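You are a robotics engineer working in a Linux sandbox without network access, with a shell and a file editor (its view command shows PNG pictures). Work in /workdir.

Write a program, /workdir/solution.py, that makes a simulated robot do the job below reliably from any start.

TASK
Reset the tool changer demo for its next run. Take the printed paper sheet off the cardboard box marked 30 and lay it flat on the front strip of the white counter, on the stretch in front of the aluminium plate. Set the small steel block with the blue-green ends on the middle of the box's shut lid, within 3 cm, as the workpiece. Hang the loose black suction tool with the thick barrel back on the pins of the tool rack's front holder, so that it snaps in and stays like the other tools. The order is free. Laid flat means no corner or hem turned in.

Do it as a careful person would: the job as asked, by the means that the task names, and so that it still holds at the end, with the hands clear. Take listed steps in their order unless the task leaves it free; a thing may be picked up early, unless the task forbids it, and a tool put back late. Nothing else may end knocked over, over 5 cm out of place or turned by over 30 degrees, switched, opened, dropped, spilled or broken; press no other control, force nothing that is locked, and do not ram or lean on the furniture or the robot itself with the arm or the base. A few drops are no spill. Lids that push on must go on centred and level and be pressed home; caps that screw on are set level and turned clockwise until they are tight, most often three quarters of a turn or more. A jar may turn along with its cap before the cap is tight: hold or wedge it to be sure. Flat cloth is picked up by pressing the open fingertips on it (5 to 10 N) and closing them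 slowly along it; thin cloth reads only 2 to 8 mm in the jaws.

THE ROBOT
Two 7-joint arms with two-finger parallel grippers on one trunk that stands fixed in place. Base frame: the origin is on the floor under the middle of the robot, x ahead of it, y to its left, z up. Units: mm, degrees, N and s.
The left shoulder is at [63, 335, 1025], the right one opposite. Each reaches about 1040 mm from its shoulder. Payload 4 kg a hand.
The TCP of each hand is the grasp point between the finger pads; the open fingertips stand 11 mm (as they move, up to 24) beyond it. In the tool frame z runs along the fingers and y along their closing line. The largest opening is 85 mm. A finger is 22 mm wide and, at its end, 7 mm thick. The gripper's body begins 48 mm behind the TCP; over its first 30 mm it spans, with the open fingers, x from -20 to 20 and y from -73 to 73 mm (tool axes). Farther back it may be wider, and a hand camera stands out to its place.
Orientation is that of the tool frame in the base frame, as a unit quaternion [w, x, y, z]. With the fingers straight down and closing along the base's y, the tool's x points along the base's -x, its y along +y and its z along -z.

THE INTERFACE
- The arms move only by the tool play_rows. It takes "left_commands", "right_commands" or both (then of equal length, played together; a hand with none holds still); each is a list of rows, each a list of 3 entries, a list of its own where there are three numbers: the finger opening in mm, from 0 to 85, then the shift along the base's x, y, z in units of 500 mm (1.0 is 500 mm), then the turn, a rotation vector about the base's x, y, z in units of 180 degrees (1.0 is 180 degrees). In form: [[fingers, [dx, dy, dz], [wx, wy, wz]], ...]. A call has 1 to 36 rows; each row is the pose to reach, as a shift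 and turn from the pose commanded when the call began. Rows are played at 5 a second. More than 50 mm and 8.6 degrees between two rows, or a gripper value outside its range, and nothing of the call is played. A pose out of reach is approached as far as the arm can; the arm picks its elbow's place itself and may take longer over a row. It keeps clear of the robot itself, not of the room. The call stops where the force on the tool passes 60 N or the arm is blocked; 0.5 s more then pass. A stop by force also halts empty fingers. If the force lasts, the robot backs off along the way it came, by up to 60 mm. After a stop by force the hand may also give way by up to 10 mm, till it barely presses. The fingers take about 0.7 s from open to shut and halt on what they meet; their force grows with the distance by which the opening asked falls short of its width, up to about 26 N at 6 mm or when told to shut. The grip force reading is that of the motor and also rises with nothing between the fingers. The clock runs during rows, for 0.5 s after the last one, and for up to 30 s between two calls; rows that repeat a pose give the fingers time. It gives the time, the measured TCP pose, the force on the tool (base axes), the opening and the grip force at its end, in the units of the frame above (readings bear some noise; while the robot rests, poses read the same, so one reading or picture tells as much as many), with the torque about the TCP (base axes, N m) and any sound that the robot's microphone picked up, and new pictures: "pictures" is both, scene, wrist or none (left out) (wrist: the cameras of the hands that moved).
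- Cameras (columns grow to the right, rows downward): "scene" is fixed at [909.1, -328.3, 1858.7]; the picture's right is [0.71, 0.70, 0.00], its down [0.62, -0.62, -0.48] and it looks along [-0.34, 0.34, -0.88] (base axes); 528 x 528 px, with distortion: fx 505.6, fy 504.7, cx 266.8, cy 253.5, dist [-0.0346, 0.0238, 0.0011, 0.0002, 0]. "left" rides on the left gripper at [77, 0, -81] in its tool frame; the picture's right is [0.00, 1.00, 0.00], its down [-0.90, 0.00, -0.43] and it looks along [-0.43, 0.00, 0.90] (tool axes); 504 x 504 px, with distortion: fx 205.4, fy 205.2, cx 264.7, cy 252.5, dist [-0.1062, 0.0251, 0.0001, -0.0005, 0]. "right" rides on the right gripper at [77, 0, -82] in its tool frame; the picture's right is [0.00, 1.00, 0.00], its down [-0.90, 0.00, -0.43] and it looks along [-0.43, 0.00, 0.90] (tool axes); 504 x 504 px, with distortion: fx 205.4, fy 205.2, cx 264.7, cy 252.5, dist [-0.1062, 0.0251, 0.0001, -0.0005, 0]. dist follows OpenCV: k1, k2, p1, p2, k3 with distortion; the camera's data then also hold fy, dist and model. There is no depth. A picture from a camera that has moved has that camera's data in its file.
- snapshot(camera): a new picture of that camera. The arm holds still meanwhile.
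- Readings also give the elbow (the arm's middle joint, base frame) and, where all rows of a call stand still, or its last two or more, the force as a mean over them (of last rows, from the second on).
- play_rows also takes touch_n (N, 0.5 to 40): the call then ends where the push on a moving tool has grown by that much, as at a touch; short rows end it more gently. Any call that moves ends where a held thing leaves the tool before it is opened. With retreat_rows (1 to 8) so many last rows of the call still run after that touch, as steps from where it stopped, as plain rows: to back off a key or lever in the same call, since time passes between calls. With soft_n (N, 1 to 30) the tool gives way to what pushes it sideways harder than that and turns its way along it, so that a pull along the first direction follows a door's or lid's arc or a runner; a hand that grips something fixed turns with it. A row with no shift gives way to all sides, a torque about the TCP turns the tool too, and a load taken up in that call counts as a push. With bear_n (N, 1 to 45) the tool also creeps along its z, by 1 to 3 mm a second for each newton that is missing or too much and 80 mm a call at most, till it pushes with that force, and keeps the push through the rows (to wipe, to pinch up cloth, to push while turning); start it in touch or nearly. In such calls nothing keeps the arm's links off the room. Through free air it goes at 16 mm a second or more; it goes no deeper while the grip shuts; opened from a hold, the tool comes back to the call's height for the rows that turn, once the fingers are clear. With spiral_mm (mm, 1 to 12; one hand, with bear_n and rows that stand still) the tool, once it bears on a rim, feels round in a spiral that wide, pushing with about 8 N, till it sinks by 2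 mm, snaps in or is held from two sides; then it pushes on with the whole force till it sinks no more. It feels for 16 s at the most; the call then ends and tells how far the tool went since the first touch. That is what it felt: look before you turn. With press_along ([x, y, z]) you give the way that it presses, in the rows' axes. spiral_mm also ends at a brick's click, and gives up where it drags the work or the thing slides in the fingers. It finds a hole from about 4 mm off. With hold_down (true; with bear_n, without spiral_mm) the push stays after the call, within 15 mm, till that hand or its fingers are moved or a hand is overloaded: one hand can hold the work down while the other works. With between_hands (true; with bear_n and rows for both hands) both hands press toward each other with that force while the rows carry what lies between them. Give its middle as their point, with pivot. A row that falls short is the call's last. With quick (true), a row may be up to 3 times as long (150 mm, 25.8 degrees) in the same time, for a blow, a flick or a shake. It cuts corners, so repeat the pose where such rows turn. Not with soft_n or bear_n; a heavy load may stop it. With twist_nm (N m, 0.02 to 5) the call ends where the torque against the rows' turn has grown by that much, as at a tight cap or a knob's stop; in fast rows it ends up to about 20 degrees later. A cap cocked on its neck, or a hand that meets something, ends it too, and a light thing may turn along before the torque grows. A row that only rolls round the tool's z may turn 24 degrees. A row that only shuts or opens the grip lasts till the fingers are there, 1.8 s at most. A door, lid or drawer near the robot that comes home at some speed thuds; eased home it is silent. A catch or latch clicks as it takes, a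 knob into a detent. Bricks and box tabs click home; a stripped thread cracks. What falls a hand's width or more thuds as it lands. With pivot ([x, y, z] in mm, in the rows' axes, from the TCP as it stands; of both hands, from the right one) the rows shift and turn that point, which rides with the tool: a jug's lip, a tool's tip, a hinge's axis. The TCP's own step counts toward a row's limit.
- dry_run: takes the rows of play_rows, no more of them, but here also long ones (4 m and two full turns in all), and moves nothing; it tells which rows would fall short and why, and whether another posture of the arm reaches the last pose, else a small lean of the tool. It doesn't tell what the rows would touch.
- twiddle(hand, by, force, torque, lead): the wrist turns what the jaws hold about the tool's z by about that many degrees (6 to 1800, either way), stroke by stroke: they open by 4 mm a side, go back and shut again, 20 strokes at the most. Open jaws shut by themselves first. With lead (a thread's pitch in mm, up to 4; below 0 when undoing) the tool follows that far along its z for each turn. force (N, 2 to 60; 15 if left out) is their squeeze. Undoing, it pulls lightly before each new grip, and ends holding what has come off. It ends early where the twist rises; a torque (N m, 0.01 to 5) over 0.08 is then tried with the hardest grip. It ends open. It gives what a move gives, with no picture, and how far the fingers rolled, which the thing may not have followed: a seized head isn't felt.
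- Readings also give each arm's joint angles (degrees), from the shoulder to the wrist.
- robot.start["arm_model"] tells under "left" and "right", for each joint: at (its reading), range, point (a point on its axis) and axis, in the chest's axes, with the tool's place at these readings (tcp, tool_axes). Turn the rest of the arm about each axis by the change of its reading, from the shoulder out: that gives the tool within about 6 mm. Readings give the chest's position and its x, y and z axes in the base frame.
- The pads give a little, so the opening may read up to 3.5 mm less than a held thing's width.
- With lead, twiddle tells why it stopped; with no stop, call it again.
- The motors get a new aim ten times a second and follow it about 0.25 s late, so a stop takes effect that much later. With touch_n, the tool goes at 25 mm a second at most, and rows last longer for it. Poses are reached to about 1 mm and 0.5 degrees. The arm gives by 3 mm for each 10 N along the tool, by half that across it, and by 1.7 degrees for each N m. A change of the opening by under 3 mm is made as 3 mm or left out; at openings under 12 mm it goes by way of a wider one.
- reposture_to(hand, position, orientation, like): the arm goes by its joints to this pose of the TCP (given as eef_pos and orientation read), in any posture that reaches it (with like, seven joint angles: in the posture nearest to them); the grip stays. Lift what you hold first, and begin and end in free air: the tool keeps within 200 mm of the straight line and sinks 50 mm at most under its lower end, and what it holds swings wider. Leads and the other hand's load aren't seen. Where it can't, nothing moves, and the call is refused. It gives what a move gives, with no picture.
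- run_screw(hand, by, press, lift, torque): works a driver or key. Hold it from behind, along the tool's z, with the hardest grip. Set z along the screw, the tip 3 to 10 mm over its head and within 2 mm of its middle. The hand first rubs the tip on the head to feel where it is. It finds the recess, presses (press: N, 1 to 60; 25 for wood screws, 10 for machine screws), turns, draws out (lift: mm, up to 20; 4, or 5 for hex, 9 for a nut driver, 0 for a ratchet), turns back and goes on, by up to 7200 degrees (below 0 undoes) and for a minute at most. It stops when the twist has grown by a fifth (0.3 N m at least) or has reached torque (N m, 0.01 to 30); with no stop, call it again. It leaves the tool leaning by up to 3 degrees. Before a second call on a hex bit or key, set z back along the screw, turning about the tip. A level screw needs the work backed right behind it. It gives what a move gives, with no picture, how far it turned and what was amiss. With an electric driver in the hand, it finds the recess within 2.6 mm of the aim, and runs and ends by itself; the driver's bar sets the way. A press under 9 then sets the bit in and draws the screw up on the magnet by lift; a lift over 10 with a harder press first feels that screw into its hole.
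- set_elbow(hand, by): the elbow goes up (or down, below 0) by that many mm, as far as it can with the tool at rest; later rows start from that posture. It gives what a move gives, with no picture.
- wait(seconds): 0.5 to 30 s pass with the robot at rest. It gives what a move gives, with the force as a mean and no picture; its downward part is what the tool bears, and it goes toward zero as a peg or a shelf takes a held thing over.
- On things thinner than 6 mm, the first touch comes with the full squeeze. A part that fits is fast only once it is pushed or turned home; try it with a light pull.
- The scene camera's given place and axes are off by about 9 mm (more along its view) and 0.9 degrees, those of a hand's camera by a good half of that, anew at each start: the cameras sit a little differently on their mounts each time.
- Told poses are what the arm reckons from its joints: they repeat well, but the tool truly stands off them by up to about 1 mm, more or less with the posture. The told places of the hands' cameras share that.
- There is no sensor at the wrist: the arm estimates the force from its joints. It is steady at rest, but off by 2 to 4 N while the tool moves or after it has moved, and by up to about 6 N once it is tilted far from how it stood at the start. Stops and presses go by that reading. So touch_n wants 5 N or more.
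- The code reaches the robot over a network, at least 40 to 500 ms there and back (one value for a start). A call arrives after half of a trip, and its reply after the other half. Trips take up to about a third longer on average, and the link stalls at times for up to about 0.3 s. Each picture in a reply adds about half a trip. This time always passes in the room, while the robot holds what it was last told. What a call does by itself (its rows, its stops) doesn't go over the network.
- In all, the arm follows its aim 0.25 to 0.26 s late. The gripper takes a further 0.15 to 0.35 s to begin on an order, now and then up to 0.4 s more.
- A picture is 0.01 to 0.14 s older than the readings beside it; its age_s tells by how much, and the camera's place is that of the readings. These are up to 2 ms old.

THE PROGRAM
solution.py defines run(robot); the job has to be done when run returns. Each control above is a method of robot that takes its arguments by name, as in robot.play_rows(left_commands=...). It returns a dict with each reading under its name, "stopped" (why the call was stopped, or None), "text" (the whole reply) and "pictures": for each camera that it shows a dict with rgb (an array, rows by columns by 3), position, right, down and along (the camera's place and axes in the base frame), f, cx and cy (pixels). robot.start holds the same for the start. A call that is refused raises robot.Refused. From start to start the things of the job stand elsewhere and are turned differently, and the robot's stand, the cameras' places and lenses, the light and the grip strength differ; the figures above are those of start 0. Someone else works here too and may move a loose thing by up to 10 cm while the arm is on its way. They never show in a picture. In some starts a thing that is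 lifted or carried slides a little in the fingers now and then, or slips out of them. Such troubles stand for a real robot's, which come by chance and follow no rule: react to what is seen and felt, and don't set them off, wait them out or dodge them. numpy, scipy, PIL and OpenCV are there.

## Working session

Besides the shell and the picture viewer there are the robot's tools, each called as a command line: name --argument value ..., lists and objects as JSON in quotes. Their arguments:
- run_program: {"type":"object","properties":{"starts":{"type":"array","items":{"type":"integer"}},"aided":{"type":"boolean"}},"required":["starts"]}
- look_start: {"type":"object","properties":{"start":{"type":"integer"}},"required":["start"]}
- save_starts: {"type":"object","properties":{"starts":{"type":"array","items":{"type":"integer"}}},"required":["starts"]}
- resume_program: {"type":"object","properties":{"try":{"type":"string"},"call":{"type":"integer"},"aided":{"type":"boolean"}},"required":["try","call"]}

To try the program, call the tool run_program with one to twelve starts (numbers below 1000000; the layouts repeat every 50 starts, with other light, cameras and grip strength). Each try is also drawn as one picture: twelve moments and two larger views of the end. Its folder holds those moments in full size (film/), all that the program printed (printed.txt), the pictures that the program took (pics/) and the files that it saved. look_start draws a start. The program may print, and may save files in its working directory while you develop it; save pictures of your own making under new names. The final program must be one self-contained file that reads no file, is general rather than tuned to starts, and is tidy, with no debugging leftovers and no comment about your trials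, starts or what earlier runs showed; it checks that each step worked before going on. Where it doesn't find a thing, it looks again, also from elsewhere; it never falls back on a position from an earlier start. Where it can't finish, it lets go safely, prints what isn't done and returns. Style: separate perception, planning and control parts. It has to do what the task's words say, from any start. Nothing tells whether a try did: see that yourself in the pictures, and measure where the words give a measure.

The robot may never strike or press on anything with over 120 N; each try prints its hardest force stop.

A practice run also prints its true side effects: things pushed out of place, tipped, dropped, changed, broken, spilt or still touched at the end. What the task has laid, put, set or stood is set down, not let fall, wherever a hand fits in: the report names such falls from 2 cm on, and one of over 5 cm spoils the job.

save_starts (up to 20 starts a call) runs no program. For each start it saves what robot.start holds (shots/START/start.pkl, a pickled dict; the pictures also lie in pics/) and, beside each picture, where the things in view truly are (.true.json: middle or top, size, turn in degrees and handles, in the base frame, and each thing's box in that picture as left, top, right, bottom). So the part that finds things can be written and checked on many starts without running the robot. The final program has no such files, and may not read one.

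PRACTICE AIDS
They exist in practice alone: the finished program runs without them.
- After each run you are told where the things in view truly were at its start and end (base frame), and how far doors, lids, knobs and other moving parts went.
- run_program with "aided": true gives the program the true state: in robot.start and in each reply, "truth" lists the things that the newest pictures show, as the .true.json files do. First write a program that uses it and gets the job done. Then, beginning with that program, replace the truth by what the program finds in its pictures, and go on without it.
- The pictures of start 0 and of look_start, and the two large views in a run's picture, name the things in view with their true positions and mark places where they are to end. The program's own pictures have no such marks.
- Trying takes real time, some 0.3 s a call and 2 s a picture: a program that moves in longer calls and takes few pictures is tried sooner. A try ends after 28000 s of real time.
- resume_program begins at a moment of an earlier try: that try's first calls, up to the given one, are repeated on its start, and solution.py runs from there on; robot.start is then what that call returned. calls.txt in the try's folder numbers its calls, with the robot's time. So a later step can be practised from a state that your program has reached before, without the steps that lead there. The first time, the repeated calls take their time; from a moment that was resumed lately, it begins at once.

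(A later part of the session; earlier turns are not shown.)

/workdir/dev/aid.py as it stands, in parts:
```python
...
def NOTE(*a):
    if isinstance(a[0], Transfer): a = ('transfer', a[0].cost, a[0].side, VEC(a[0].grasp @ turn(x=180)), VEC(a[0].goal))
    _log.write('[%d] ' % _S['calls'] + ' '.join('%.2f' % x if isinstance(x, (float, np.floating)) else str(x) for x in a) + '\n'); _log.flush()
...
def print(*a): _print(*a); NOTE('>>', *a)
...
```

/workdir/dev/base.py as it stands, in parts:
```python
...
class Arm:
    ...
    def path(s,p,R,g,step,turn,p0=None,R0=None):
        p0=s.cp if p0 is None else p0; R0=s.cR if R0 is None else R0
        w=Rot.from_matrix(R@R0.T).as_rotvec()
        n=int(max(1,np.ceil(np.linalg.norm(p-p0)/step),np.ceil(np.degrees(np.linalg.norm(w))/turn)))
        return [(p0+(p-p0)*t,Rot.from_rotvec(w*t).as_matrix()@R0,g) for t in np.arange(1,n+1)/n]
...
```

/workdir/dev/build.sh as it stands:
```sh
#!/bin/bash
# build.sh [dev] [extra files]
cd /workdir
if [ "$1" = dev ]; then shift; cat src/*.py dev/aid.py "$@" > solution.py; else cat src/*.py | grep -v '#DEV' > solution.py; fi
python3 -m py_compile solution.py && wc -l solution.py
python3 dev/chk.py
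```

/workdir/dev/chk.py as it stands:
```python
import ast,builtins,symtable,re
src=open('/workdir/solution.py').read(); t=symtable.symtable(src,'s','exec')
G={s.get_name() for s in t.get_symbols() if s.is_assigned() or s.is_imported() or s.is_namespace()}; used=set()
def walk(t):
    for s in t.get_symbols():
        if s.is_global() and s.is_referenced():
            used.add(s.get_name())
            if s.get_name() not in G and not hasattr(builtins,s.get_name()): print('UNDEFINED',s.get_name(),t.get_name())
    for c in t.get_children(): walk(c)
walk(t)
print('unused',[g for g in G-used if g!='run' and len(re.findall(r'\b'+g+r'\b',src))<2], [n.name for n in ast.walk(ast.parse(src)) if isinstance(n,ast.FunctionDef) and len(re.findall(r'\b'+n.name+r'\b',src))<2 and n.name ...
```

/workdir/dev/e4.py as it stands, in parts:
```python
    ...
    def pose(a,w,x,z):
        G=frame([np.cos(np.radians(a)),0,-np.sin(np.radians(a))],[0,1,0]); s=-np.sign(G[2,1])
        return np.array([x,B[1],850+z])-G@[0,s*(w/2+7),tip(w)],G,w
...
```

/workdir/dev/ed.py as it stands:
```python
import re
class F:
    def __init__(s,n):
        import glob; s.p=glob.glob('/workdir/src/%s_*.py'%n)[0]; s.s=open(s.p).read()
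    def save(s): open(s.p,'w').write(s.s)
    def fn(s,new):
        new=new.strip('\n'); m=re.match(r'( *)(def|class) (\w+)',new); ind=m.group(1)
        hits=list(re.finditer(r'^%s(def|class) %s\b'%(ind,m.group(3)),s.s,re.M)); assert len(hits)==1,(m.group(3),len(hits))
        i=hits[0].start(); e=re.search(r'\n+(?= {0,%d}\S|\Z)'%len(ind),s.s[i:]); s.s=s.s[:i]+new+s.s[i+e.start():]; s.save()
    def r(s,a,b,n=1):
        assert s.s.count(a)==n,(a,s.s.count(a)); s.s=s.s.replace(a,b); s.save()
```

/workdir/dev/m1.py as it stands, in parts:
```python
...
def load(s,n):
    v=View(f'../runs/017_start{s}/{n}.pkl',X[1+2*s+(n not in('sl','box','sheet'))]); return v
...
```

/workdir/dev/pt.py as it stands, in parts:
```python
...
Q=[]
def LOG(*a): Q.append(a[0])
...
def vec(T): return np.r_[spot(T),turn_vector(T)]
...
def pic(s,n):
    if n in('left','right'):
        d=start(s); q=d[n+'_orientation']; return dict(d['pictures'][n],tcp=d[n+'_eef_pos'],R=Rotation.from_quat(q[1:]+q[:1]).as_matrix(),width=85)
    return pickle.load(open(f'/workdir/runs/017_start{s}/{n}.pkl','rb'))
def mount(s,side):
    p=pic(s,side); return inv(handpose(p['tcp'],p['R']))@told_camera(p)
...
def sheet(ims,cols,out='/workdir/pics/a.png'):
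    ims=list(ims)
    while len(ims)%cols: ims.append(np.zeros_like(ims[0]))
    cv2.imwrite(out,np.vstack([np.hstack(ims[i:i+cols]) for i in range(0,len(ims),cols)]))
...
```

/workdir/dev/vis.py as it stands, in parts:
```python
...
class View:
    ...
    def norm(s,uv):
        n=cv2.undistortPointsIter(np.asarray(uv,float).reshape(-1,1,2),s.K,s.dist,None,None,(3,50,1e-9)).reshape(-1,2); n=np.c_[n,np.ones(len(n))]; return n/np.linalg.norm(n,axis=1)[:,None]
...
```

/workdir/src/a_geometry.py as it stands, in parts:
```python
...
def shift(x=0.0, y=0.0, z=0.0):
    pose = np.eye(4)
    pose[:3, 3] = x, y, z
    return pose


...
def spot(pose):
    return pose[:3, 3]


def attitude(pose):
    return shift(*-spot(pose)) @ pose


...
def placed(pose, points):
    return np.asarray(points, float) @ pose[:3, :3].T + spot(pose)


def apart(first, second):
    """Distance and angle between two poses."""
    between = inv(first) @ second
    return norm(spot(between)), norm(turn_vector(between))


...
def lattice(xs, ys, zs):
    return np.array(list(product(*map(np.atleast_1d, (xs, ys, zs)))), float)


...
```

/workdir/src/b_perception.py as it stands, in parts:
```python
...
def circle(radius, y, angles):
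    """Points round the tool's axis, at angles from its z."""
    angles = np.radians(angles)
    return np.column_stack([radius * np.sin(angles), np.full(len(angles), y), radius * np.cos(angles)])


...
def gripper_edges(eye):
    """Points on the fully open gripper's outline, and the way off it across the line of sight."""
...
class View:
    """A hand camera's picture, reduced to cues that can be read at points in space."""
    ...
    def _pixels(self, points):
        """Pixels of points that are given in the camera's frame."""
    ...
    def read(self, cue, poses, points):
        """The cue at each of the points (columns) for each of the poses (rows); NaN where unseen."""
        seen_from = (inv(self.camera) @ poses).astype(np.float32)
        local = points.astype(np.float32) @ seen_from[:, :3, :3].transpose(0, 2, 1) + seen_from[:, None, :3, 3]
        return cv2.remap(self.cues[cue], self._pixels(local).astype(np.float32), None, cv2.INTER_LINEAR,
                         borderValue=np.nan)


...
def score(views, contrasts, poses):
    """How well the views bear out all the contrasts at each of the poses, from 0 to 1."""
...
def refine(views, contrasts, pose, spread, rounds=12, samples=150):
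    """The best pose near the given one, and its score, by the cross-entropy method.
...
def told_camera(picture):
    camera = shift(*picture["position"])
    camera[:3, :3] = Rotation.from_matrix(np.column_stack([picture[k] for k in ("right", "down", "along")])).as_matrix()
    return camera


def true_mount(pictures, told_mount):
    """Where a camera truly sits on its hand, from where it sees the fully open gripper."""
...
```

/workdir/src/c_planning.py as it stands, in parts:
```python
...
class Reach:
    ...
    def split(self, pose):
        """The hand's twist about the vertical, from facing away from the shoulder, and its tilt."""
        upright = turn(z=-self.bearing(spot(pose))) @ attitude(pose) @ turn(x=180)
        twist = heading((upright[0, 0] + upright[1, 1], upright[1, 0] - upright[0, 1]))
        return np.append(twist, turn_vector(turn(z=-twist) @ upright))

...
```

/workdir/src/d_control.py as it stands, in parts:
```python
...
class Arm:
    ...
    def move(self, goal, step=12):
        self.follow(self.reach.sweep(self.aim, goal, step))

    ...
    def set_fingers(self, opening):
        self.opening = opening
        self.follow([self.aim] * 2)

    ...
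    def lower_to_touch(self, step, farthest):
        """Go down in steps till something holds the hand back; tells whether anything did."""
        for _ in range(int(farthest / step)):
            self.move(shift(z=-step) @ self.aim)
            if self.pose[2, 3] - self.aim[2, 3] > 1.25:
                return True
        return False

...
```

```bash
cd /workdir; cat > dev/t10.py <<'E'
exec(open('/workdir/dev/pt.py').read())
ims=[]
for n in (0,1,29):
    d=pickle.load(open(f'/workdir/runs/026_start14/v{n:02d}.pkl','rb'))
    v=View(d['picture'],d['camera']); m=inv(d['hand'])@d['camera']
    P,o=gripper_edges(spot(m)); px=v._pixels(placed(inv(m),P))
    im=cv2.resize(np.ascontiguousarray(d['picture']['rgb'][290:,:,::-1]),None,fx=2.4,fy=2.4,interpolation=cv2.INTER_CUBIC)
    im=(255*(im/255.)**0.6).astype(np.uint8)
    for p in px: cv2.circle(im,tuple((((p-(0,290))+.5)*2.4).astype(int).tolist()),2,(0,0,255),-1)
    ims.append(im)
    print(vec(m), vec(inv(d['hand'])@told_camera(d['picture'])))
sheet(ims[1:],1)
E
python3 dev/t10.py
```

```text
[ 77.05   9.99 -73.3  -20.24 -19.5   88.42] [ 77.05  -0.21 -81.7  -20.02 -20.01  88.3 ]
[ 77.05   9.99 -73.3  -20.24 -19.5   88.42] [ 77.05  -0.21 -81.7  -20.02 -20.01  88.3 ]
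[ 77.05   9.99 -73.3  -20.24 -19.5   88.42] [ 77.05  -0.07 -81.67 -19.99 -20.02  88.37]
```

View /workdir/pics/a.png

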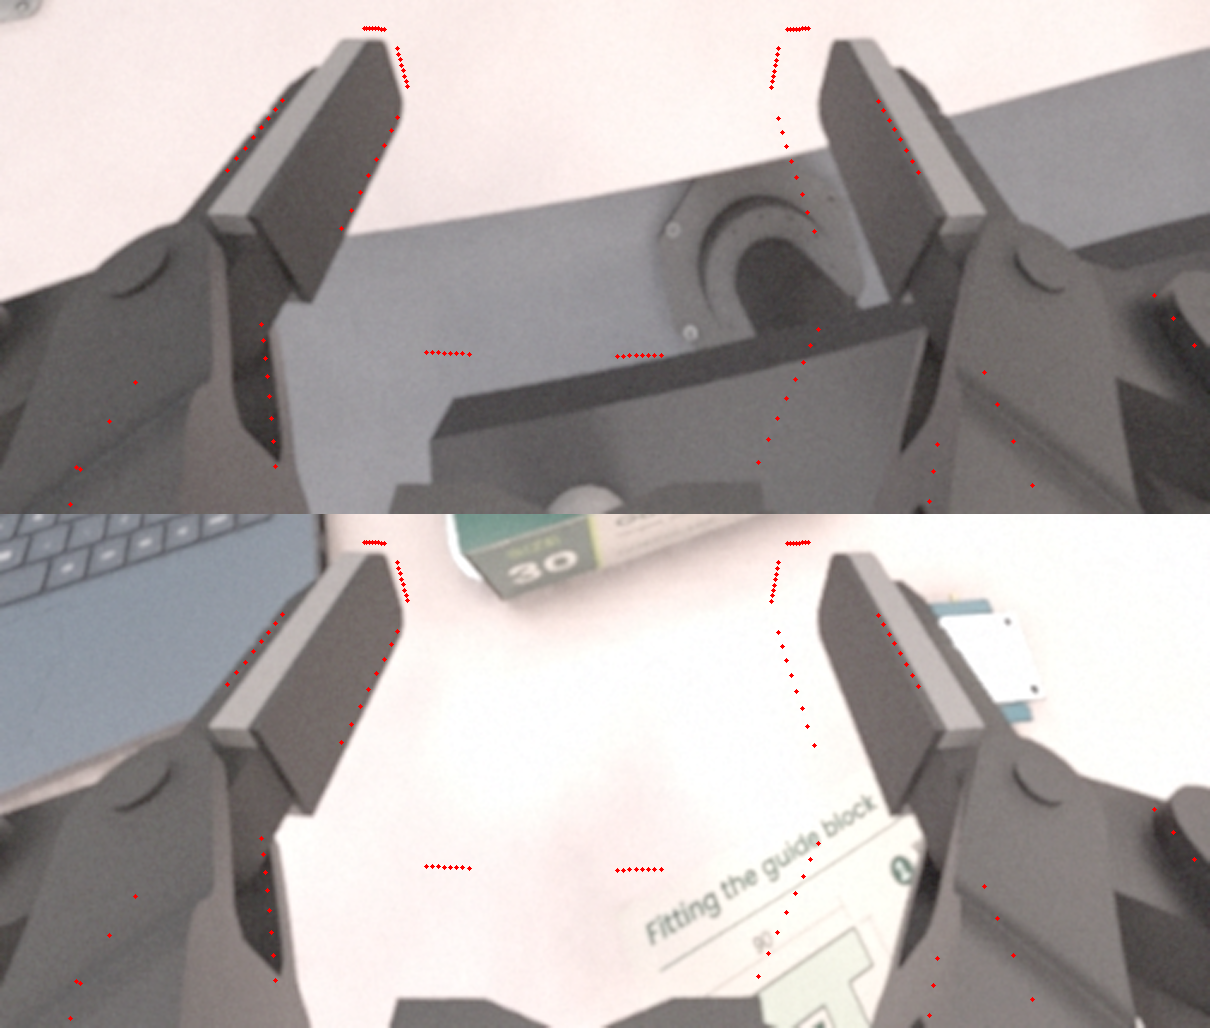

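```bash
cd /workdir; cat > dev/e6.py <<'E'
import sys; sys.path.insert(0,'/workdir/dev')
from ed import F
f=F('b')
f.r('''    span = np.arange(-16, 17, 2)
    poses = np.array([shift(*offset) for offset in lattice(span, span, span)])
''','''    across, along = range(-20, 21, 2), range(-33, 34, 3)
    poses = np.array([shift(*offset) for offset in placed(attitude(told_mount), lattice(across, across, along))])
''')
f.r('''    rough, _ = refine(views, silhouette, poses[score(views, silhouette, poses).argmax()], (1, 1, 1, 0, 0, 0))
''','''    rough, quality = refine(views, silhouette, poses[score(views, silhouette, poses).argmax()], (1, 1, 1, 0, 0, 0))
    LOG(quality)  #DEV
''')
E
python3 dev/e6.py; cat > dev/t9.py <<'E'
exec(open('/workdir/dev/pt.py').read())
for run in sorted(glob.glob('/workdir/runs/02[46]*/')):
    r=run.split('/')[-2]+'/'
    for n in (0,2):
        D=[pickle.load(open(run+f'v{k:02d}.pkl','rb')) for k in (n,n+1)]
        told=np.mean([inv(d['hand'])@told_camera(d['picture']) for d in D],0)
        t=time.time(); m=true_mount([d['picture'] for d in D],told); t=time.time()-t
        q=Q[-2:]
        m1=true_mount([D[0]['picture']],told)
        print(r,vec(inv(told)@m),np.array(q),'vs old %.1f %.2f'%apart(m,inv(D[0]['hand'])@D[0]['camera']),'single %.1f %.2f'%apart(m,m1),'%.2f'%Q[-2],'%.1fs'%t)
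E
python3 dev/t9.py
```

```text
024_start1/ [ 2.4   1.2   6.56 -0.38  0.5  -0.29] [ 0.46 -0.05] vs old 0.0 0.01 single 0.1 0.03 0.54 0.9s
024_start1/ [-6.15  2.98 -1.39 -0.23 -0.55 -0.04] [ 0.57 -0.01] vs old 0.0 0.01 single 0.0 0.02 0.70 0.7s
024_start18/ [-4.36  0.89  7.62  0.18 -0.08  0.09] [ 0.45 -0.21] vs old 0.0 0.02 single 0.1 0.05 0.52 0.9s
024_start18/ [-0.6   1.18  0.53 -0.48  0.32  0.28] [ 0.55 -0.06] vs old 0.0 0.02 single 0.1 0.03 0.66 0.7s
024_start21/ [-2.15 -0.13  6.06 -0.33 -0.5   0.25] [ 0.48 -0.06] vs old 0.0 0.01 single 0.1 0.03 0.51 0.8s
024_start21/ [  2.01   1.69 -11.14  -0.21   0.4    0.24] [ 0.63 -0.14] vs old 0.0 0.02 single 0.0 0.03 0.70 0.6s
024_start27/ [-2.18  0.8  -8.58 -0.11  0.08 -0.09] [0.59 0.  ] vs old 0.0 0.01 single 0.1 0.04 0.63 0.7s
024_start27/ [-3.35  3.31 -5.98 -0.13 -0.64  0.21] [ 0.61 -0.16] vs old 0.0 0.01 single 0.0 0.02 0.70 0.6s
024_start6/ [ 0.6  -3.25  2.87  0.2   0.18  0.36] [ 0.47 -0.21] vs old 0.0 0.01 single 0.1 0.07 0.55 0.7s
024_start6/ [ 2.54 -3.01  4.5   0.02  0.02 -0.58] [ 0.46 -0.01] vs old 0.0 0.00 single 0.1 0.08 0.57 0.6s
024_start9/ [-1.68  2.68  4.57  0.1   0.13 -0.13] [ 0.52 -0.02] vs old 0.0 0.01 single 0.0 0.01 0.55 0.7s
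024_start9/ [-5.38 -0.59  8.22  0.36 -0.26  0.01] [ 0.46 -0.04] vs old 0.0 0.01 single 0.0 0.01 0.55 0.7s
026_start13/ [-5.18  4.08  0.45  0.18  0.19  0.17] [ 0.54 -0.06] vs old 0.0 0.01 single 0.0 0.02 0.56 0.8s
026_start13/ [ 2.31  1.92 -6.34 -0.26  0.42 -0.29] [ 0.61 -0.06] vs old 0.0 0.02 single 0.0 0.01 0.68 0.7s
026_start14/ [ 5.16 -1.97 21.09  0.37  0.17  0.2 ] [ 0.34 -0.25] vs old 14.5 0.31 single 0.1 0.07 0.38 0.7s
026_start14/ [-7.91 -1.64 -2.08 -0.82  0.36  0.81] [ 0.53 -0.18] vs old 0.0 0.00 single 0.0 0.02 0.61 0.6s
026_start20/ [2.11 2.86 3.   0.06 0.19 0.42] [ 0.52 -0.19] vs old 0.0 0.01 single 0.1 0.02 0.60 0.8s
026_start20/ [ 3.66 -2.08  1.25  0.16 -0.17  0.62] [0.5  0.04] vs old 0.0 0.01 single 0.1 0.05 0.60 0.7s
026_start28/ [ 1.08  7.54  3.02  0.04 -0.69  0.22] [ 0.56 -0.04] vs old 0.0 0.01 single 0.1 0.06 0.62 0.9s
026_start28/ [-6.58 -0.18 -5.49 -0.41  0.09 -0.13] [ 0.6  -0.03] vs old 0.0 0.01 single 0.0 0.02 0.72 0.7s
026_start34/ [ 2.68 -1.03  0.02 -0.01  0.05 -0.46] [0.51 0.05] vs old 0.0 0.01 single 0.0 0.02 0.59 0.8s
026_start34/ [-0.43  2.26 -9.76  0.4  -0.11  0.26] [ 0.61 -0.06] vs old 0.0 0.00 single 0.0 0.01 0.72 0.7s
026_start48/ [ -6.6    6.62 -11.44  -1.05   0.08  -0.2 ] [ 0.67 -0.18] vs old 0.0 0.00 single 0.0 0.01 0.70 0.8s
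026_start48/ [-0.47 -5.15 -3.7  -0.14  0.43  0.23] [0.61 0.08] vs old 0.1 0.02 single 0.0 0.01 0.68 0.7s
026_start59/ [ 2.27 -1.51 -0.52  0.6  -0.25  0.39] [0.52 0.03] vs old 0.0 0.02 single 0.0 0.02 0.59 0.8s
026_start59/ [ 5.23  0.81 -5.99 -0.25  0.22 -0.1 ] [ 0.61 -0.1 ] vs old 0.0 0.01 single 0.1 0.03 0.71 0.7s
026_start9/ [-1.68  2.68  4.57  0.1   0.13 -0.13] [ 0.52 -0.02] vs old 0.0 0.01 single 0.0 0.01 0.55 0.8s
026_start9/ [-5.25 -0.61  8.23  0.36 -0.32  0.01] [ 0.46 -0.04] vs old 0.0 0.01 single 0.0 0.01 0.55 0.6s
```

save_starts --starts '[1000,1001,1002,1003,1004,1005,1006,1007,1008,1009,1010,1011,1012,1013,1014,1015,1016,1017,1018,1019]'

```text
shots/1000: start.pkl, pics/000_scene.true.json, pics/000_right.true.json, pics/000_left.true.json
shots/1001: start.pkl, pics/000_scene.true.json, pics/000_right.true.json, pics/000_left.true.json
shots/1002: start.pkl, pics/000_scene.true.json, pics/000_right.true.json, pics/000_left.true.json
shots/1003: start.pkl, pics/000_scene.true.json, pics/000_right.true.json, pics/000_left.true.json
shots/1004: start.pkl, pics/000_scene.true.json, pics/000_right.true.json, pics/000_left.true.json
shots/1005: start.pkl, pics/000_scene.true.json, pics/000_right.true.json, pics/000_left.true.json
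shots/1006: start.pkl, pics/000_scene.true.json, pics/000_right.true.json, pics/000_left.true.json
shots/1007: start.pkl, pics/000_scene.true.json, pics/000_right.true.json, pics/000_left.true.json
shots/1008: start.pkl, pics/000_scene.true.json, pics/000_right.true.json, pics/000_left.true.json
shots/1009: start.pkl, pics/000_scene.true.json, pics/000_right.true.json, pics/000_left.true.json
shots/1010: start.pkl, pics/000_scene.true.json, pics/000_right.true.json, pics/000_left.true.json
shots/1011: start.pkl, pics/000_scene.true.json, pics/000_right.true.json, pics/000_left.true.json
shots/1012: start.pkl, pics/000_scene.true.json, pics/000_right.true.json, pics/000_left.true.json
shots/1013: start.pkl, pics/000_scene.true.json, pics/000_right.true.json, pics/000_left.true.json
shots/1014: start.pkl, pics/000_scene.true.json, pics/000_right.true.json, pics/000_left.true.json
shots/1015: start.pkl, pics/000_scene.true.json, pics/000_right.true.json, pics/000_left.true.json
shots/1016: start.pkl, pics/000_scene.true.json, pics/000_right.true.json, pics/000_left.true.json
shots/1017: start.pkl, pics/000_scene.true.json, pics/000_right.true.json, pics/000_left.true.json
shots/1018: start.pkl, pics/000_scene.true.json, pics/000_right.true.json, pics/000_left.true.json
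shots/1019: start.pkl, pics/000_scene.true.json, pics/000_right.true.json, pics/000_left.true.json
```

```bash
cd /workdir; cat > dev/t9.py <<'E'
exec(open('/workdir/dev/pt.py').read())
R=[]
for s in sorted(int(x) for x in os.listdir('/workdir/shots')):
    for side in ('left','right'):
        try: p=pic(s,side)
        except Exception: continue
        m=true_mount([p],mount(s,side)); rgb=p['rgb']; b=rgb.sum(2)
        R.append((s,side=='right',*vec(inv(mount(s,side))@m),*Q[-2:],*np.median(rgb[b>=np.percentile(b,80)],0)))
R=np.array(R); print(len(R),R.std(0)); print(R[np.argsort(R[:,8])[:6]]); print(R[np.argsort(-norm(R[:,2:5],axis=1))[:6]]); print(R[np.argsort(-abs(R[:,9]))[:4]]); o=np.argsort(R[:,10:].sum(1)); print(R[o[:5]]); print(R[o[-5:]])
E
python3 dev/t9.py
```

```text
140 [445.16   0.5    3.31   2.79   6.27   0.38   0.31   0.29   0.07   0.1   16.8   18.79  19.3 ]
[[  14.      0.      5.05   -2.07   21.06    0.36    0.16    0.17    0.38   -0.26  248.    228.    222.  ]
 [  12.      1.     -1.17   -5.8     9.56    0.44   -0.48   -0.2     0.41   -0.26  226.    219.    224.  ]
 [  15.      0.     -0.02    5.9    14.69    0.36    0.08   -0.63    0.43    0.    228.    222.    219.  ]
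 [1015.      0.      3.22    0.18    8.26    1.23   -0.18   -0.19    0.45   -0.29  204.    194.    193.  ]
 [1017.      0.     -1.75    0.62    7.7     1.05   -0.42   -0.42    0.46   -0.03  220.    211.    208.  ]
 [1018.      1.      1.52   -2.29   12.64   -0.17   -0.08   -0.26    0.46    0.04  206.    206.    217.  ]]
[[  14.      0.      5.05   -2.07   21.06    0.36    0.16    0.17    0.38   -0.26  248.    228.    222.  ]
 [  15.      0.     -0.02    5.9    14.69    0.36    0.08   -0.63    0.43    0.    228.    222.    219.  ]
 [1009.      0.      5.36    3.81   13.39    0.08   -0.28    0.18    0.48   -0.03  253.    235.    228.  ]
 [  48.      0.     -6.69    6.39  -11.49   -1.06    0.05   -0.28    0.7    -0.19  221.    212.    219.  ]
 [  29.      0.      0.01   -1.92  -14.37   -0.15    0.21    0.66    0.63   -0.09  231.    233.    234.  ]
 [1006.      0.      3.41    2.3    13.81    0.76    0.01   -0.18    0.48   -0.04  255.    255.    255.  ]]
[[1016.      0.     -1.02    1.14   -5.29   -0.28   -0.02   -0.09    0.58   -0.38  255.    255.    255.  ]
 [   8.      0.      2.44    3.99  -11.1     0.22   -0.47    0.35    0.74   -0.36  243.    232.    229.  ]
 [  32.      0.      1.75    0.16  -10.69    0.18   -0.19   -0.17    0.7    -0.3   249.    233.    228.  ]
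 [1015.      0.      3.22    0.18    8.26    1.23   -0.18   -0.19    0.45   -0.29  204.    194.    193.  ]]
[[1008.      0.     -1.65   -1.42   -7.9     0.26    0.44    0.47    0.71   -0.09  185.    172.    171.  ]
 [  11.      0.      3.88   -1.39    5.56    0.2    -0.08   -0.02    0.55   -0.04  186.    173.    170.  ]
 [1001.      0.     -3.26   -0.02   -2.7     0.27   -0.1     0.15    0.61   -0.05  184.    178.    182.  ]
 [  48.      1.     -0.5    -4.7    -3.72   -0.13    0.3     0.19    0.68    0.08  192.    179.    177.  ]
 [  38.      0.     -1.79    0.81    3.23   -0.26   -0.12   -0.3     0.61    0.06  197.    186.    179.  ]]
[[  42.      0.      7.46   -2.59    4.74    0.28   -0.5     0.01    0.52   -0.09  255.    255.    255.  ]
 [1006.      0.      3.41    2.3    13.81    0.76    0.01   -0.18    0.48   -0.04  255.    255.    255.  ]
 [1000.      0.      0.64    0.34   -4.1     0.75   -0.28   -0.13    0.56   -0.04  255.    255.    255.  ]
 [  34.      0.      2.53   -1.08    0.31   -0.      0.08   -0.48    0.59    0.05  255.    255.    255.  ]
 [1016.      0.     -1.02    1.14   -5.29   -0.28   -0.02   -0.09    0.58   -0.38  255.    255.    255.  ]]
```

```bash
cd /workdir; cat > dev/e6.py <<'E'
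import sys; sys.path.insert(0,'/workdir/dev')
from ed import F
f=F('d')
f.fn('''    def lower_to_touch(self, step, farthest, lag):
        """Go down in steps till something holds the hand back by the given lag; tells whether anything did."""
        for _ in range(int(farthest / step)):
            self.move(shift(z=-step) @ self.aim)
            NOTE('lag', self.aim[2, 3], self.pose[2, 3] - self.aim[2, 3], self.force[2])  #DEV
            if self.pose[2, 3] - self.aim[2, 3] > lag:
                return True
        return False
''')
f.r('''        self.text = reply["text"]
''','''        self.text = reply["text"]
        self.force = reply[f"{self.side}_contact_force"]  #DEV
''')
f=F('e')
f.r('arm.lower_to_touch(2, 32)','arm.lower_to_touch(step=2, farthest=32, lag=2.3)')
f.r('arm.lower_to_touch(1, 12)','arm.lower_to_touch(step=1, farthest=12, lag=1.25)')
f.r('''        arm.set_fingers(arm.opening)
        if self.load''','''        with suppress(Setback):
            arm.set_fingers(arm.opening)
        if self.load''')
E
python3 dev/e6.py; dev/build.sh dev; cat dev/ed.py; sed -n '/def lower_to/,+10p' src/d_control.py
```

```text
1361 solution.py
unused [] []
import re
class F:
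    def __init__(s,n):
        import glob; s.p=glob.glob('/workdir/src/%s_*.py'%n)[0]; s.s=open(s.p).read()
    def save(s): open(s.p,'w').write(s.s)
    def fn(s,new):
        new=new.strip('\n'); m=re.match(r'( *)(def|class) (\w+)',new); ind=m.group(1)
        hits=list(re.finditer(r'^%s(def|class) %s\b'%(ind,m.group(3)),s.s,re.M)); assert len(hits)==1,(m.group(3),len(hits))
        i=hits[0].start(); e=re.search(r'\n+(?= {0,%d}\S|\Z)'%len(ind),s.s[i:]); s.s=s.s[:i]+new+s.s[i+e.start():]; s.save()
    def r(s,a,b,n=1):
        assert s.s.count(a)==n,(a,s.s.count(a)); s.s=s.s.replace(a,b); s.save()
    def lower_to_touch(self, step, farthest, lag):
        """Go down in steps till something holds the hand back by the given lag; tells whether anything did."""
        for _ in range(int(farthest / step)):
            self.move(shift(z=-step) @ self.aim)
            NOTE('lag', self.aim[2, 3], self.pose[2, 3] - self.aim[2, 3], self.force[2])  #DEV
            if self.pose[2, 3] - self.aim[2, 3] > lag:
                return True
        return False

    def calibrate(self, shots):
        """Find the camera's mount from pictures, each with its hand pose, taken with fully open fingers."""
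```

run_program --starts '[1006,1016,1008,1009,15,42]' --aided true

```text
start 1006: the program ran to its end; ended at 434 s after 235 calls; force stops 0; side effects: none; picture: runs/028_start1006/film.png
truly, at the start (base frame, mm): printed paper sheet middle [845.0, 95.0, 918.0], its own corners [[791.0, 177.0, 918.0], [792.0, 13.0, 920.0], [899.0, 13.0, 918.0], [898.0, 178.0, 919.0]], 100% lying open; counter front strip top [605.0, 120.0, 850.0], turned -90.0 degrees; small sample block middle [731.0, 70.0, 859.0], turned -22.0 degrees; box top top [846.0, 95.0, 918.0], turned -90.0 degrees; front tool holder middle [873.0, -90.0, 1028.0], turned 87.0 degrees
truly, at the end (base frame, mm): printed paper sheet middle [615.0, 47.0, 850.0], its own corners [[561.0, 130.0, 850.0], [562.0, -35.0, 852.0], [669.0, -35.0, 850.0], [668.0, 130.0, 851.0]], 100% lying open; counter front strip top [605.0, 120.0, 850.0], turned -90.0 degrees; small sample block middle [845.0, 94.0, 927.0], turned 0.0 degrees; box top top [845.0, 95.0, 918.0], turned -90.0 degrees; front tool holder middle [873.0, -90.0, 1028.0], turned 87.0 degrees
truly, parts that move: white cardboard box lid turns from 0 (shut) to 165 (open) degrees: -0 at the start, -0 to -0 on the way, -0 at the end; grey laptop ctrl key slides from 0 (shut) to 2 (open) mm: -0 at the start, -0 to -0 on the way, -0 at the end; grey laptop caps key slides from 0 (shut) to 2 (open) mm: -0 at the start, -0 to -0 on the way, -0 at the end; dark laptop right key slides from 0 (shut) to 2 (open) mm: -0 at the start, -0 to -0 on the way, -0 at the end; dark laptop down key slides from 0 (shut) to 2 (open) mm: -0 at the start, -0 to -0 on the way, -0 at the end; dark laptop end key slides from 0 (shut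) to 2 (open) mm: -0 at the start, -0 to -0 on the way, -0 at the end; dark laptop up key slides from 0 (shut) to 2 (open) mm: -0 at the start, -0 to -0 on the way, -0 at the end; dark laptop left key slides from 0 (shut) to 2 (open) mm: -0 at the start, -0 to -0 on the way, -0 at the end
Done: the sheet is laid flat on the counter's front strip
Done: the block is set on the middle of the box's lid
Done: the suction tool is snapped onto the rack's front holder

start 1016: the program ran to its end; ended at 891 s after 462 calls; force stops 0; side effects: none; picture: runs/028_start1016/film.png
truly, at the start (base frame, mm): printed paper sheet middle [745.0, 145.0, 918.0], its own corners [[691.0, 227.0, 918.0], [692.0, 63.0, 920.0], [799.0, 63.0, 918.0], [798.0, 228.0, 919.0]], 100% lying open; counter front strip top [505.0, 170.0, 850.0], turned -90.0 degrees; small sample block middle [521.0, -83.0, 859.0], turned -63.0 degrees; box top top [746.0, 145.0, 918.0], turned -90.0 degrees; front tool holder middle [773.0, -40.0, 1028.0], turned 87.0 degrees
truly, at the end (base frame, mm): printed paper sheet middle [516.0, 100.0, 850.0], its own corners [[462.0, 183.0, 850.0], [462.0, 18.0, 852.0], [569.0, 18.0, 850.0], [569.0, 183.0, 851.0]], 100% lying open; counter front strip top [505.0, 170.0, 850.0], turned -90.0 degrees; small sample block middle [747.0, 145.0, 927.0], turned 0.0 degrees; box top top [746.0, 145.0, 918.0], turned -90.0 degrees; front tool holder middle [773.0, -40.0, 1028.0], turned 87.0 degrees; demo flyer middle [485.0, -630.0, 850.0], its own corners [[400.0, -727.0, 850.0], [547.0, -742.0, 850.0], [569.0, -533.0, 850.0], [422.0, -518.0, 850.0]], 100% lying open; grey laptop network plug middle [695.0, -427.0, 862.0], turned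 1.0 degrees; grey laptop ctrl key middle [722.0, -462.0, 873.0], slid to -0.0 (shut 0.0, open 2.0); grey laptop fn key middle [722.0, -482.0, 873.0], slid to -0.0 (shut 0.0, open 2.0); grey laptop menu key middle [723.0, -500.0, 873.0], slid to -0.0 (shut 0.0, open 2.0); grey laptop alt key middle [723.0, -518.0, 873.0], slid to -0.0 (shut 0.0, open 2.0); grey laptop shift key middle [740.0, -471.0, 873.0], slid to -0.0 (shut 0.0, open 2.0)
truly, parts that move: white cardboard box lid turns from 0 (shut) to 165 (open) degrees: -0 at the start, -0 to -0 on the way, -0 at the end; grey laptop ctrl key slides from 0 (shut) to 2 (open) mm: -0 at the start, -0 to -0 on the way, -0 at the end; grey laptop fn key slides from 0 (shut) to 2 (open) mm: -0 at the start, -0 to -0 on the way, -0 at the end; grey laptop menu key slides from 0 (shut) to 2 (open) mm: -0 at the start, -0 to -0 on the way, -0 at the end; grey laptop alt key slides from 0 (shut) to 2 (open) mm: -0 at the start, -0 to -0 on the way, -0 at the end; grey laptop shift key slides from 0 (shut) to 2 (open) mm: -0 at the start, -0 to -0 on the way, -0 at the end; dark laptop lid turns from 0 (shut) to 138 (open) degrees: 110 at the start, 110 to 110 on the way, 110 at the end; dark laptop V key slides from 0 (shut) to 2 (open) mm: -0 at the start, -0 to -0 on the way, -0 at the end
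Setback: the sheet is nowhere to be seen.
Setback: the sheet is nowhere to be seen.
Setback: stopped in row 4 (left hand): the held thing left the tool; the commanded pose is now the measured one.
Setback: stopped in row 3 (left hand): the held thing left the tool; the commanded pose is now the measured one.
Setback: the sheet is nowhere to be seen.
Setback: the sheet is nowhere to be seen.
Setback: the sheet is nowhere to be seen.
Done: the sheet is laid flat on the counter's front strip
Done: the block is set on the middle of the box's lid
Done: the suction tool is snapped onto the rack's front holder

start 1008: the program ran to its end; ended at 332 s after 194 calls; force stops 0; side effects: none; picture: runs/028_start1008/film.png
truly, at the start (base frame, mm): printed paper sheet middle [845.0, 95.0, 918.0], its own corners [[791.0, 177.0, 918.0], [792.0, 13.0, 920.0], [899.0, 13.0, 918.0], [898.0, 178.0, 919.0]], 100% lying open; counter front strip top [605.0, 120.0, 850.0], turned -90.0 degrees; small sample block middle [602.0, -275.0, 859.0], turned 81.0 degrees; box top top [846.0, 95.0, 918.0], turned -90.0 degrees; front tool holder middle [873.0, -90.0, 1028.0], turned 87.0 degrees
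truly, at the end (base frame, mm): printed paper sheet middle [615.0, 49.0, 850.0], its own corners [[562.0, 132.0, 851.0], [561.0, -33.0, 853.0], [668.0, -34.0, 850.0], [669.0, 131.0, 851.0]], 100% lying open; counter front strip top [605.0, 120.0, 850.0], turned -90.0 degrees; small sample block middle [846.0, 96.0, 927.0], turned 180.0 degrees; box top top [845.0, 95.0, 918.0], turned -90.0 degrees; front tool holder middle [873.0, -90.0, 1028.0], turned 87.0 degrees
truly, parts that move: white cardboard box lid turns from 0 (shut) to 165 (open) degrees: -0 at the start, -0 to -0 on the way, -0 at the end; grey laptop ctrl key slides from 0 (shut) to 2 (open) mm: -0 at the start, -0 to -0 on the way, -0 at the end; grey laptop caps key slides from 0 (shut) to 2 (open) mm: -0 at the start, -0 to -0 on the way, -0 at the end; dark laptop right key slides from 0 (shut) to 2 (open) mm: -0 at the start, -0 to -0 on the way, -0 at the end; dark laptop down key slides from 0 (shut) to 2 (open) mm: -0 at the start, -0 to -0 on the way, -0 at the end; dark laptop up key slides from 0 (shut) to 2 (open) mm: -0 at the start, -0 to -0 on the way, -0 at the end; dark laptop end key slides from 0 (shut) to 2 (open) mm: -0 at the start, -0 to -0 on the way, -0 at the end; dark laptop left key slides from 0 (shut) to 2 (open) mm: -0 at the start, -0 to -0 on the way, -0 at the end
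Done: the sheet is laid flat on the counter's front strip
Done: the block is set on the middle of the box's lid
Done: the suction tool is snapped onto the rack's front holder

start 1009: the program ran to its end; ended at 328 s after 192 calls; force stops 0; side effects: none; picture: runs/028_start1009/film.png
truly, at the start (base frame, mm): printed paper sheet middle [795.0, 95.0, 918.0], its own corners [[741.0, 177.0, 918.0], [742.0, 13.0, 920.0], [849.0, 13.0, 918.0], [848.0, 178.0, 919.0]], 100% lying open; counter front strip top [555.0, 120.0, 850.0], turned -90.0 degrees; small sample block middle [790.0, -220.0, 859.0], turned -90.0 degrees; box top top [796.0, 95.0, 918.0], turned -90.0 degrees; front tool holder middle [823.0, -90.0, 1028.0], turned 87.0 degrees
truly, at the end (base frame, mm): printed paper sheet middle [566.0, 49.0, 850.0], its own corners [[512.0, 131.0, 850.0], [513.0, -34.0, 852.0], [620.0, -33.0, 850.0], [619.0, 132.0, 851.0]], 100% lying open; counter front strip top [555.0, 120.0, 850.0], turned -90.0 degrees; small sample block middle [796.0, 96.0, 927.0], turned -90.0 degrees; box top top [795.0, 95.0, 918.0], turned -90.0 degrees; front tool holder middle [823.0, -90.0, 1028.0], turned 87.0 degrees; demo flyer middle [535.0, -680.0, 850.0], its own corners [[450.0, -777.0, 850.0], [597.0, -792.0, 850.0], [619.0, -583.0, 850.0], [472.0, -568.0, 850.0]], 100% lying open
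truly, parts that move: white cardboard box lid turns from 0 (shut) to 165 (open) degrees: -0 at the start, -0 to -0 on the way, -0 at the end; grey laptop ctrl key slides from 0 (shut) to 2 (open) mm: -0 at the start, -0 to -0 on the way, -0 at the end; grey laptop caps key slides from 0 (shut) to 2 (open) mm: -0 at the start, -0 to -0 on the way, -0 at the end; dark laptop right key slides from 0 (shut) to 2 (open) mm: -0 at the start, -0 to -0 on the way, -0 at the end; dark laptop down key slides from 0 (shut) to 2 (open) mm: -0 at the start, -0 to -0 on the way, -0 at the end; dark laptop end key slides from 0 (shut) to 2 (open) mm: -0 at the start, -0 to -0 on the way, -0 at the end; dark laptop up key slides from 0 (shut) to 2 (open) mm: -0 at the start, -0 to -0 on the way, -0 at the end; dark laptop left key slides from 0 (shut) to 2 (open) mm: -0 at the start, -0 to -0 on the way, -0 at the end
Done: the sheet is laid flat on the counter's front strip
Done: the block is set on the middle of the box's lid
Done: the suction tool is snapped onto the rack's front holder

start 15: the program ran to its end; ended at 387 s after 191 calls; force stops 0; side effects: none; picture: runs/028_start15/film.png
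truly, at the start (base frame, mm): printed paper sheet middle [795.0, 45.0, 918.0], its own corners [[741.0, 127.0, 918.0], [742.0, -37.0, 920.0], [849.0, -37.0, 918.0], [848.0, 128.0, 919.0]], 100% lying open; counter front strip top [555.0, 70.0, 850.0], turned -90.0 degrees; small sample block middle [458.0, -175.0, 859.0], turned -103.0 degrees; box top top [796.0, 45.0, 918.0], turned -90.0 degrees; front tool holder middle [823.0, -140.0, 1028.0], turned 87.0 degrees
truly, at the end (base frame, mm): printed paper sheet middle [566.0, 0.0, 850.0], its own corners [[513.0, 83.0, 850.0], [512.0, -82.0, 852.0], [619.0, -82.0, 850.0], [620.0, 83.0, 851.0]], 100% lying open; counter front strip top [555.0, 70.0, 850.0], turned -90.0 degrees; small sample block middle [796.0, 45.0, 927.0], turned -1.0 degrees; box top top [795.0, 45.0, 918.0], turned -90.0 degrees; front tool holder middle [823.0, -140.0, 1028.0], turned 87.0 degrees
truly, parts that move: white cardboard box lid turns from 0 (shut) to 165 (open) degrees: -0 at the start, -0 to -0 on the way, -0 at the end; grey laptop ctrl key slides from 0 (shut) to 2 (open) mm: -0 at the start, -0 to -0 on the way, -0 at the end; dark laptop right key slides from 0 (shut) to 2 (open) mm: -0 at the start, -0 to -0 on the way, -0 at the end; dark laptop down key slides from 0 (shut) to 2 (open) mm: -0 at the start, -0 to -0 on the way, -0 at the end; dark laptop end key slides from 0 (shut) to 2 (open) mm: -0 at the start, -0 to -0 on the way, -0 at the end; dark laptop up key slides from 0 (shut) to 2 (open) mm: -0 at the start, -0 to -0 on the way, -0 at the end; dark laptop left key slides from 0 (shut) to 2 (open) mm: -0 at the start, -0 to -0 on the way, -0 at the end; dark laptop shift key slides from 0 (shut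) to 2 (open) mm: -0 at the start, -0 to -0 on the way, -0 at the end
Done: the sheet is laid flat on the counter's front strip
Done: the block is set on the middle of the box's lid
Done: the suction tool is snapped onto the rack's front holder

start 42: the program ran to its end; ended at 430 s after 248 calls; force stops 0; side effects: none; picture: runs/028_start42/film.png
truly, at the start (base frame, mm): printed paper sheet middle [845.0, 95.0, 918.0], its own corners [[791.0, 178.0, 918.0], [792.0, 13.0, 920.0], [899.0, 13.0, 918.0], [898.0, 178.0, 919.0]], 100% lying open; counter front strip top [605.0, 120.0, 850.0], turned -90.0 degrees; small sample block middle [636.0, 49.0, 859.0], turned -135.0 degrees; box top top [846.0, 95.0, 918.0], turned -90.0 degrees; front tool holder middle [873.0, -90.0, 1028.0], turned 87.0 degrees
truly, at the end (base frame, mm): printed paper sheet middle [617.0, 51.0, 850.0], its own corners [[563.0, 134.0, 850.0], [564.0, -31.0, 852.0], [671.0, -31.0, 850.0], [670.0, 134.0, 851.0]], 100% lying open; counter front strip top [605.0, 120.0, 850.0], turned -90.0 degrees; small sample block middle [846.0, 95.0, 927.0], turned 180.0 degrees; box top top [845.0, 95.0, 918.0], turned -90.0 degrees; front tool holder middle [873.0, -90.0, 1028.0], turned 87.0 degrees
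truly, parts that move: white cardboard box lid turns from 0 (shut) to 165 (open) degrees: -0 at the start, -0 to -0 on the way, -0 at the end; grey laptop ctrl key slides from 0 (shut) to 2 (open) mm: -0 at the start, -0 to -0 on the way, -0 at the end; dark laptop right key slides from 0 (shut) to 2 (open) mm: -0 at the start, -0 to -0 on the way, -0 at the end; dark laptop down key slides from 0 (shut) to 2 (open) mm: -0 at the start, -0 to -0 on the way, -0 at the end; dark laptop up key slides from 0 (shut) to 2 (open) mm: -0 at the start, -0 to -0 on the way, -0 at the end; dark laptop end key slides from 0 (shut) to 2 (open) mm: -0 at the start, -0 to -0 on the way, -0 at the end; dark laptop left key slides from 0 (shut) to 2 (open) mm: -0 at the start, -0 to -0 on the way, -0 at the end; dark laptop shift key slides from 0 (shut) to 2 (open) mm: -0 at the start, -0 to -0 on the way, -0 at the end
Done: the sheet is laid flat on the counter's front strip
Done: the block is set on the middle of the box's lid
Done: the suction tool is snapped onto the rack's front holder
```

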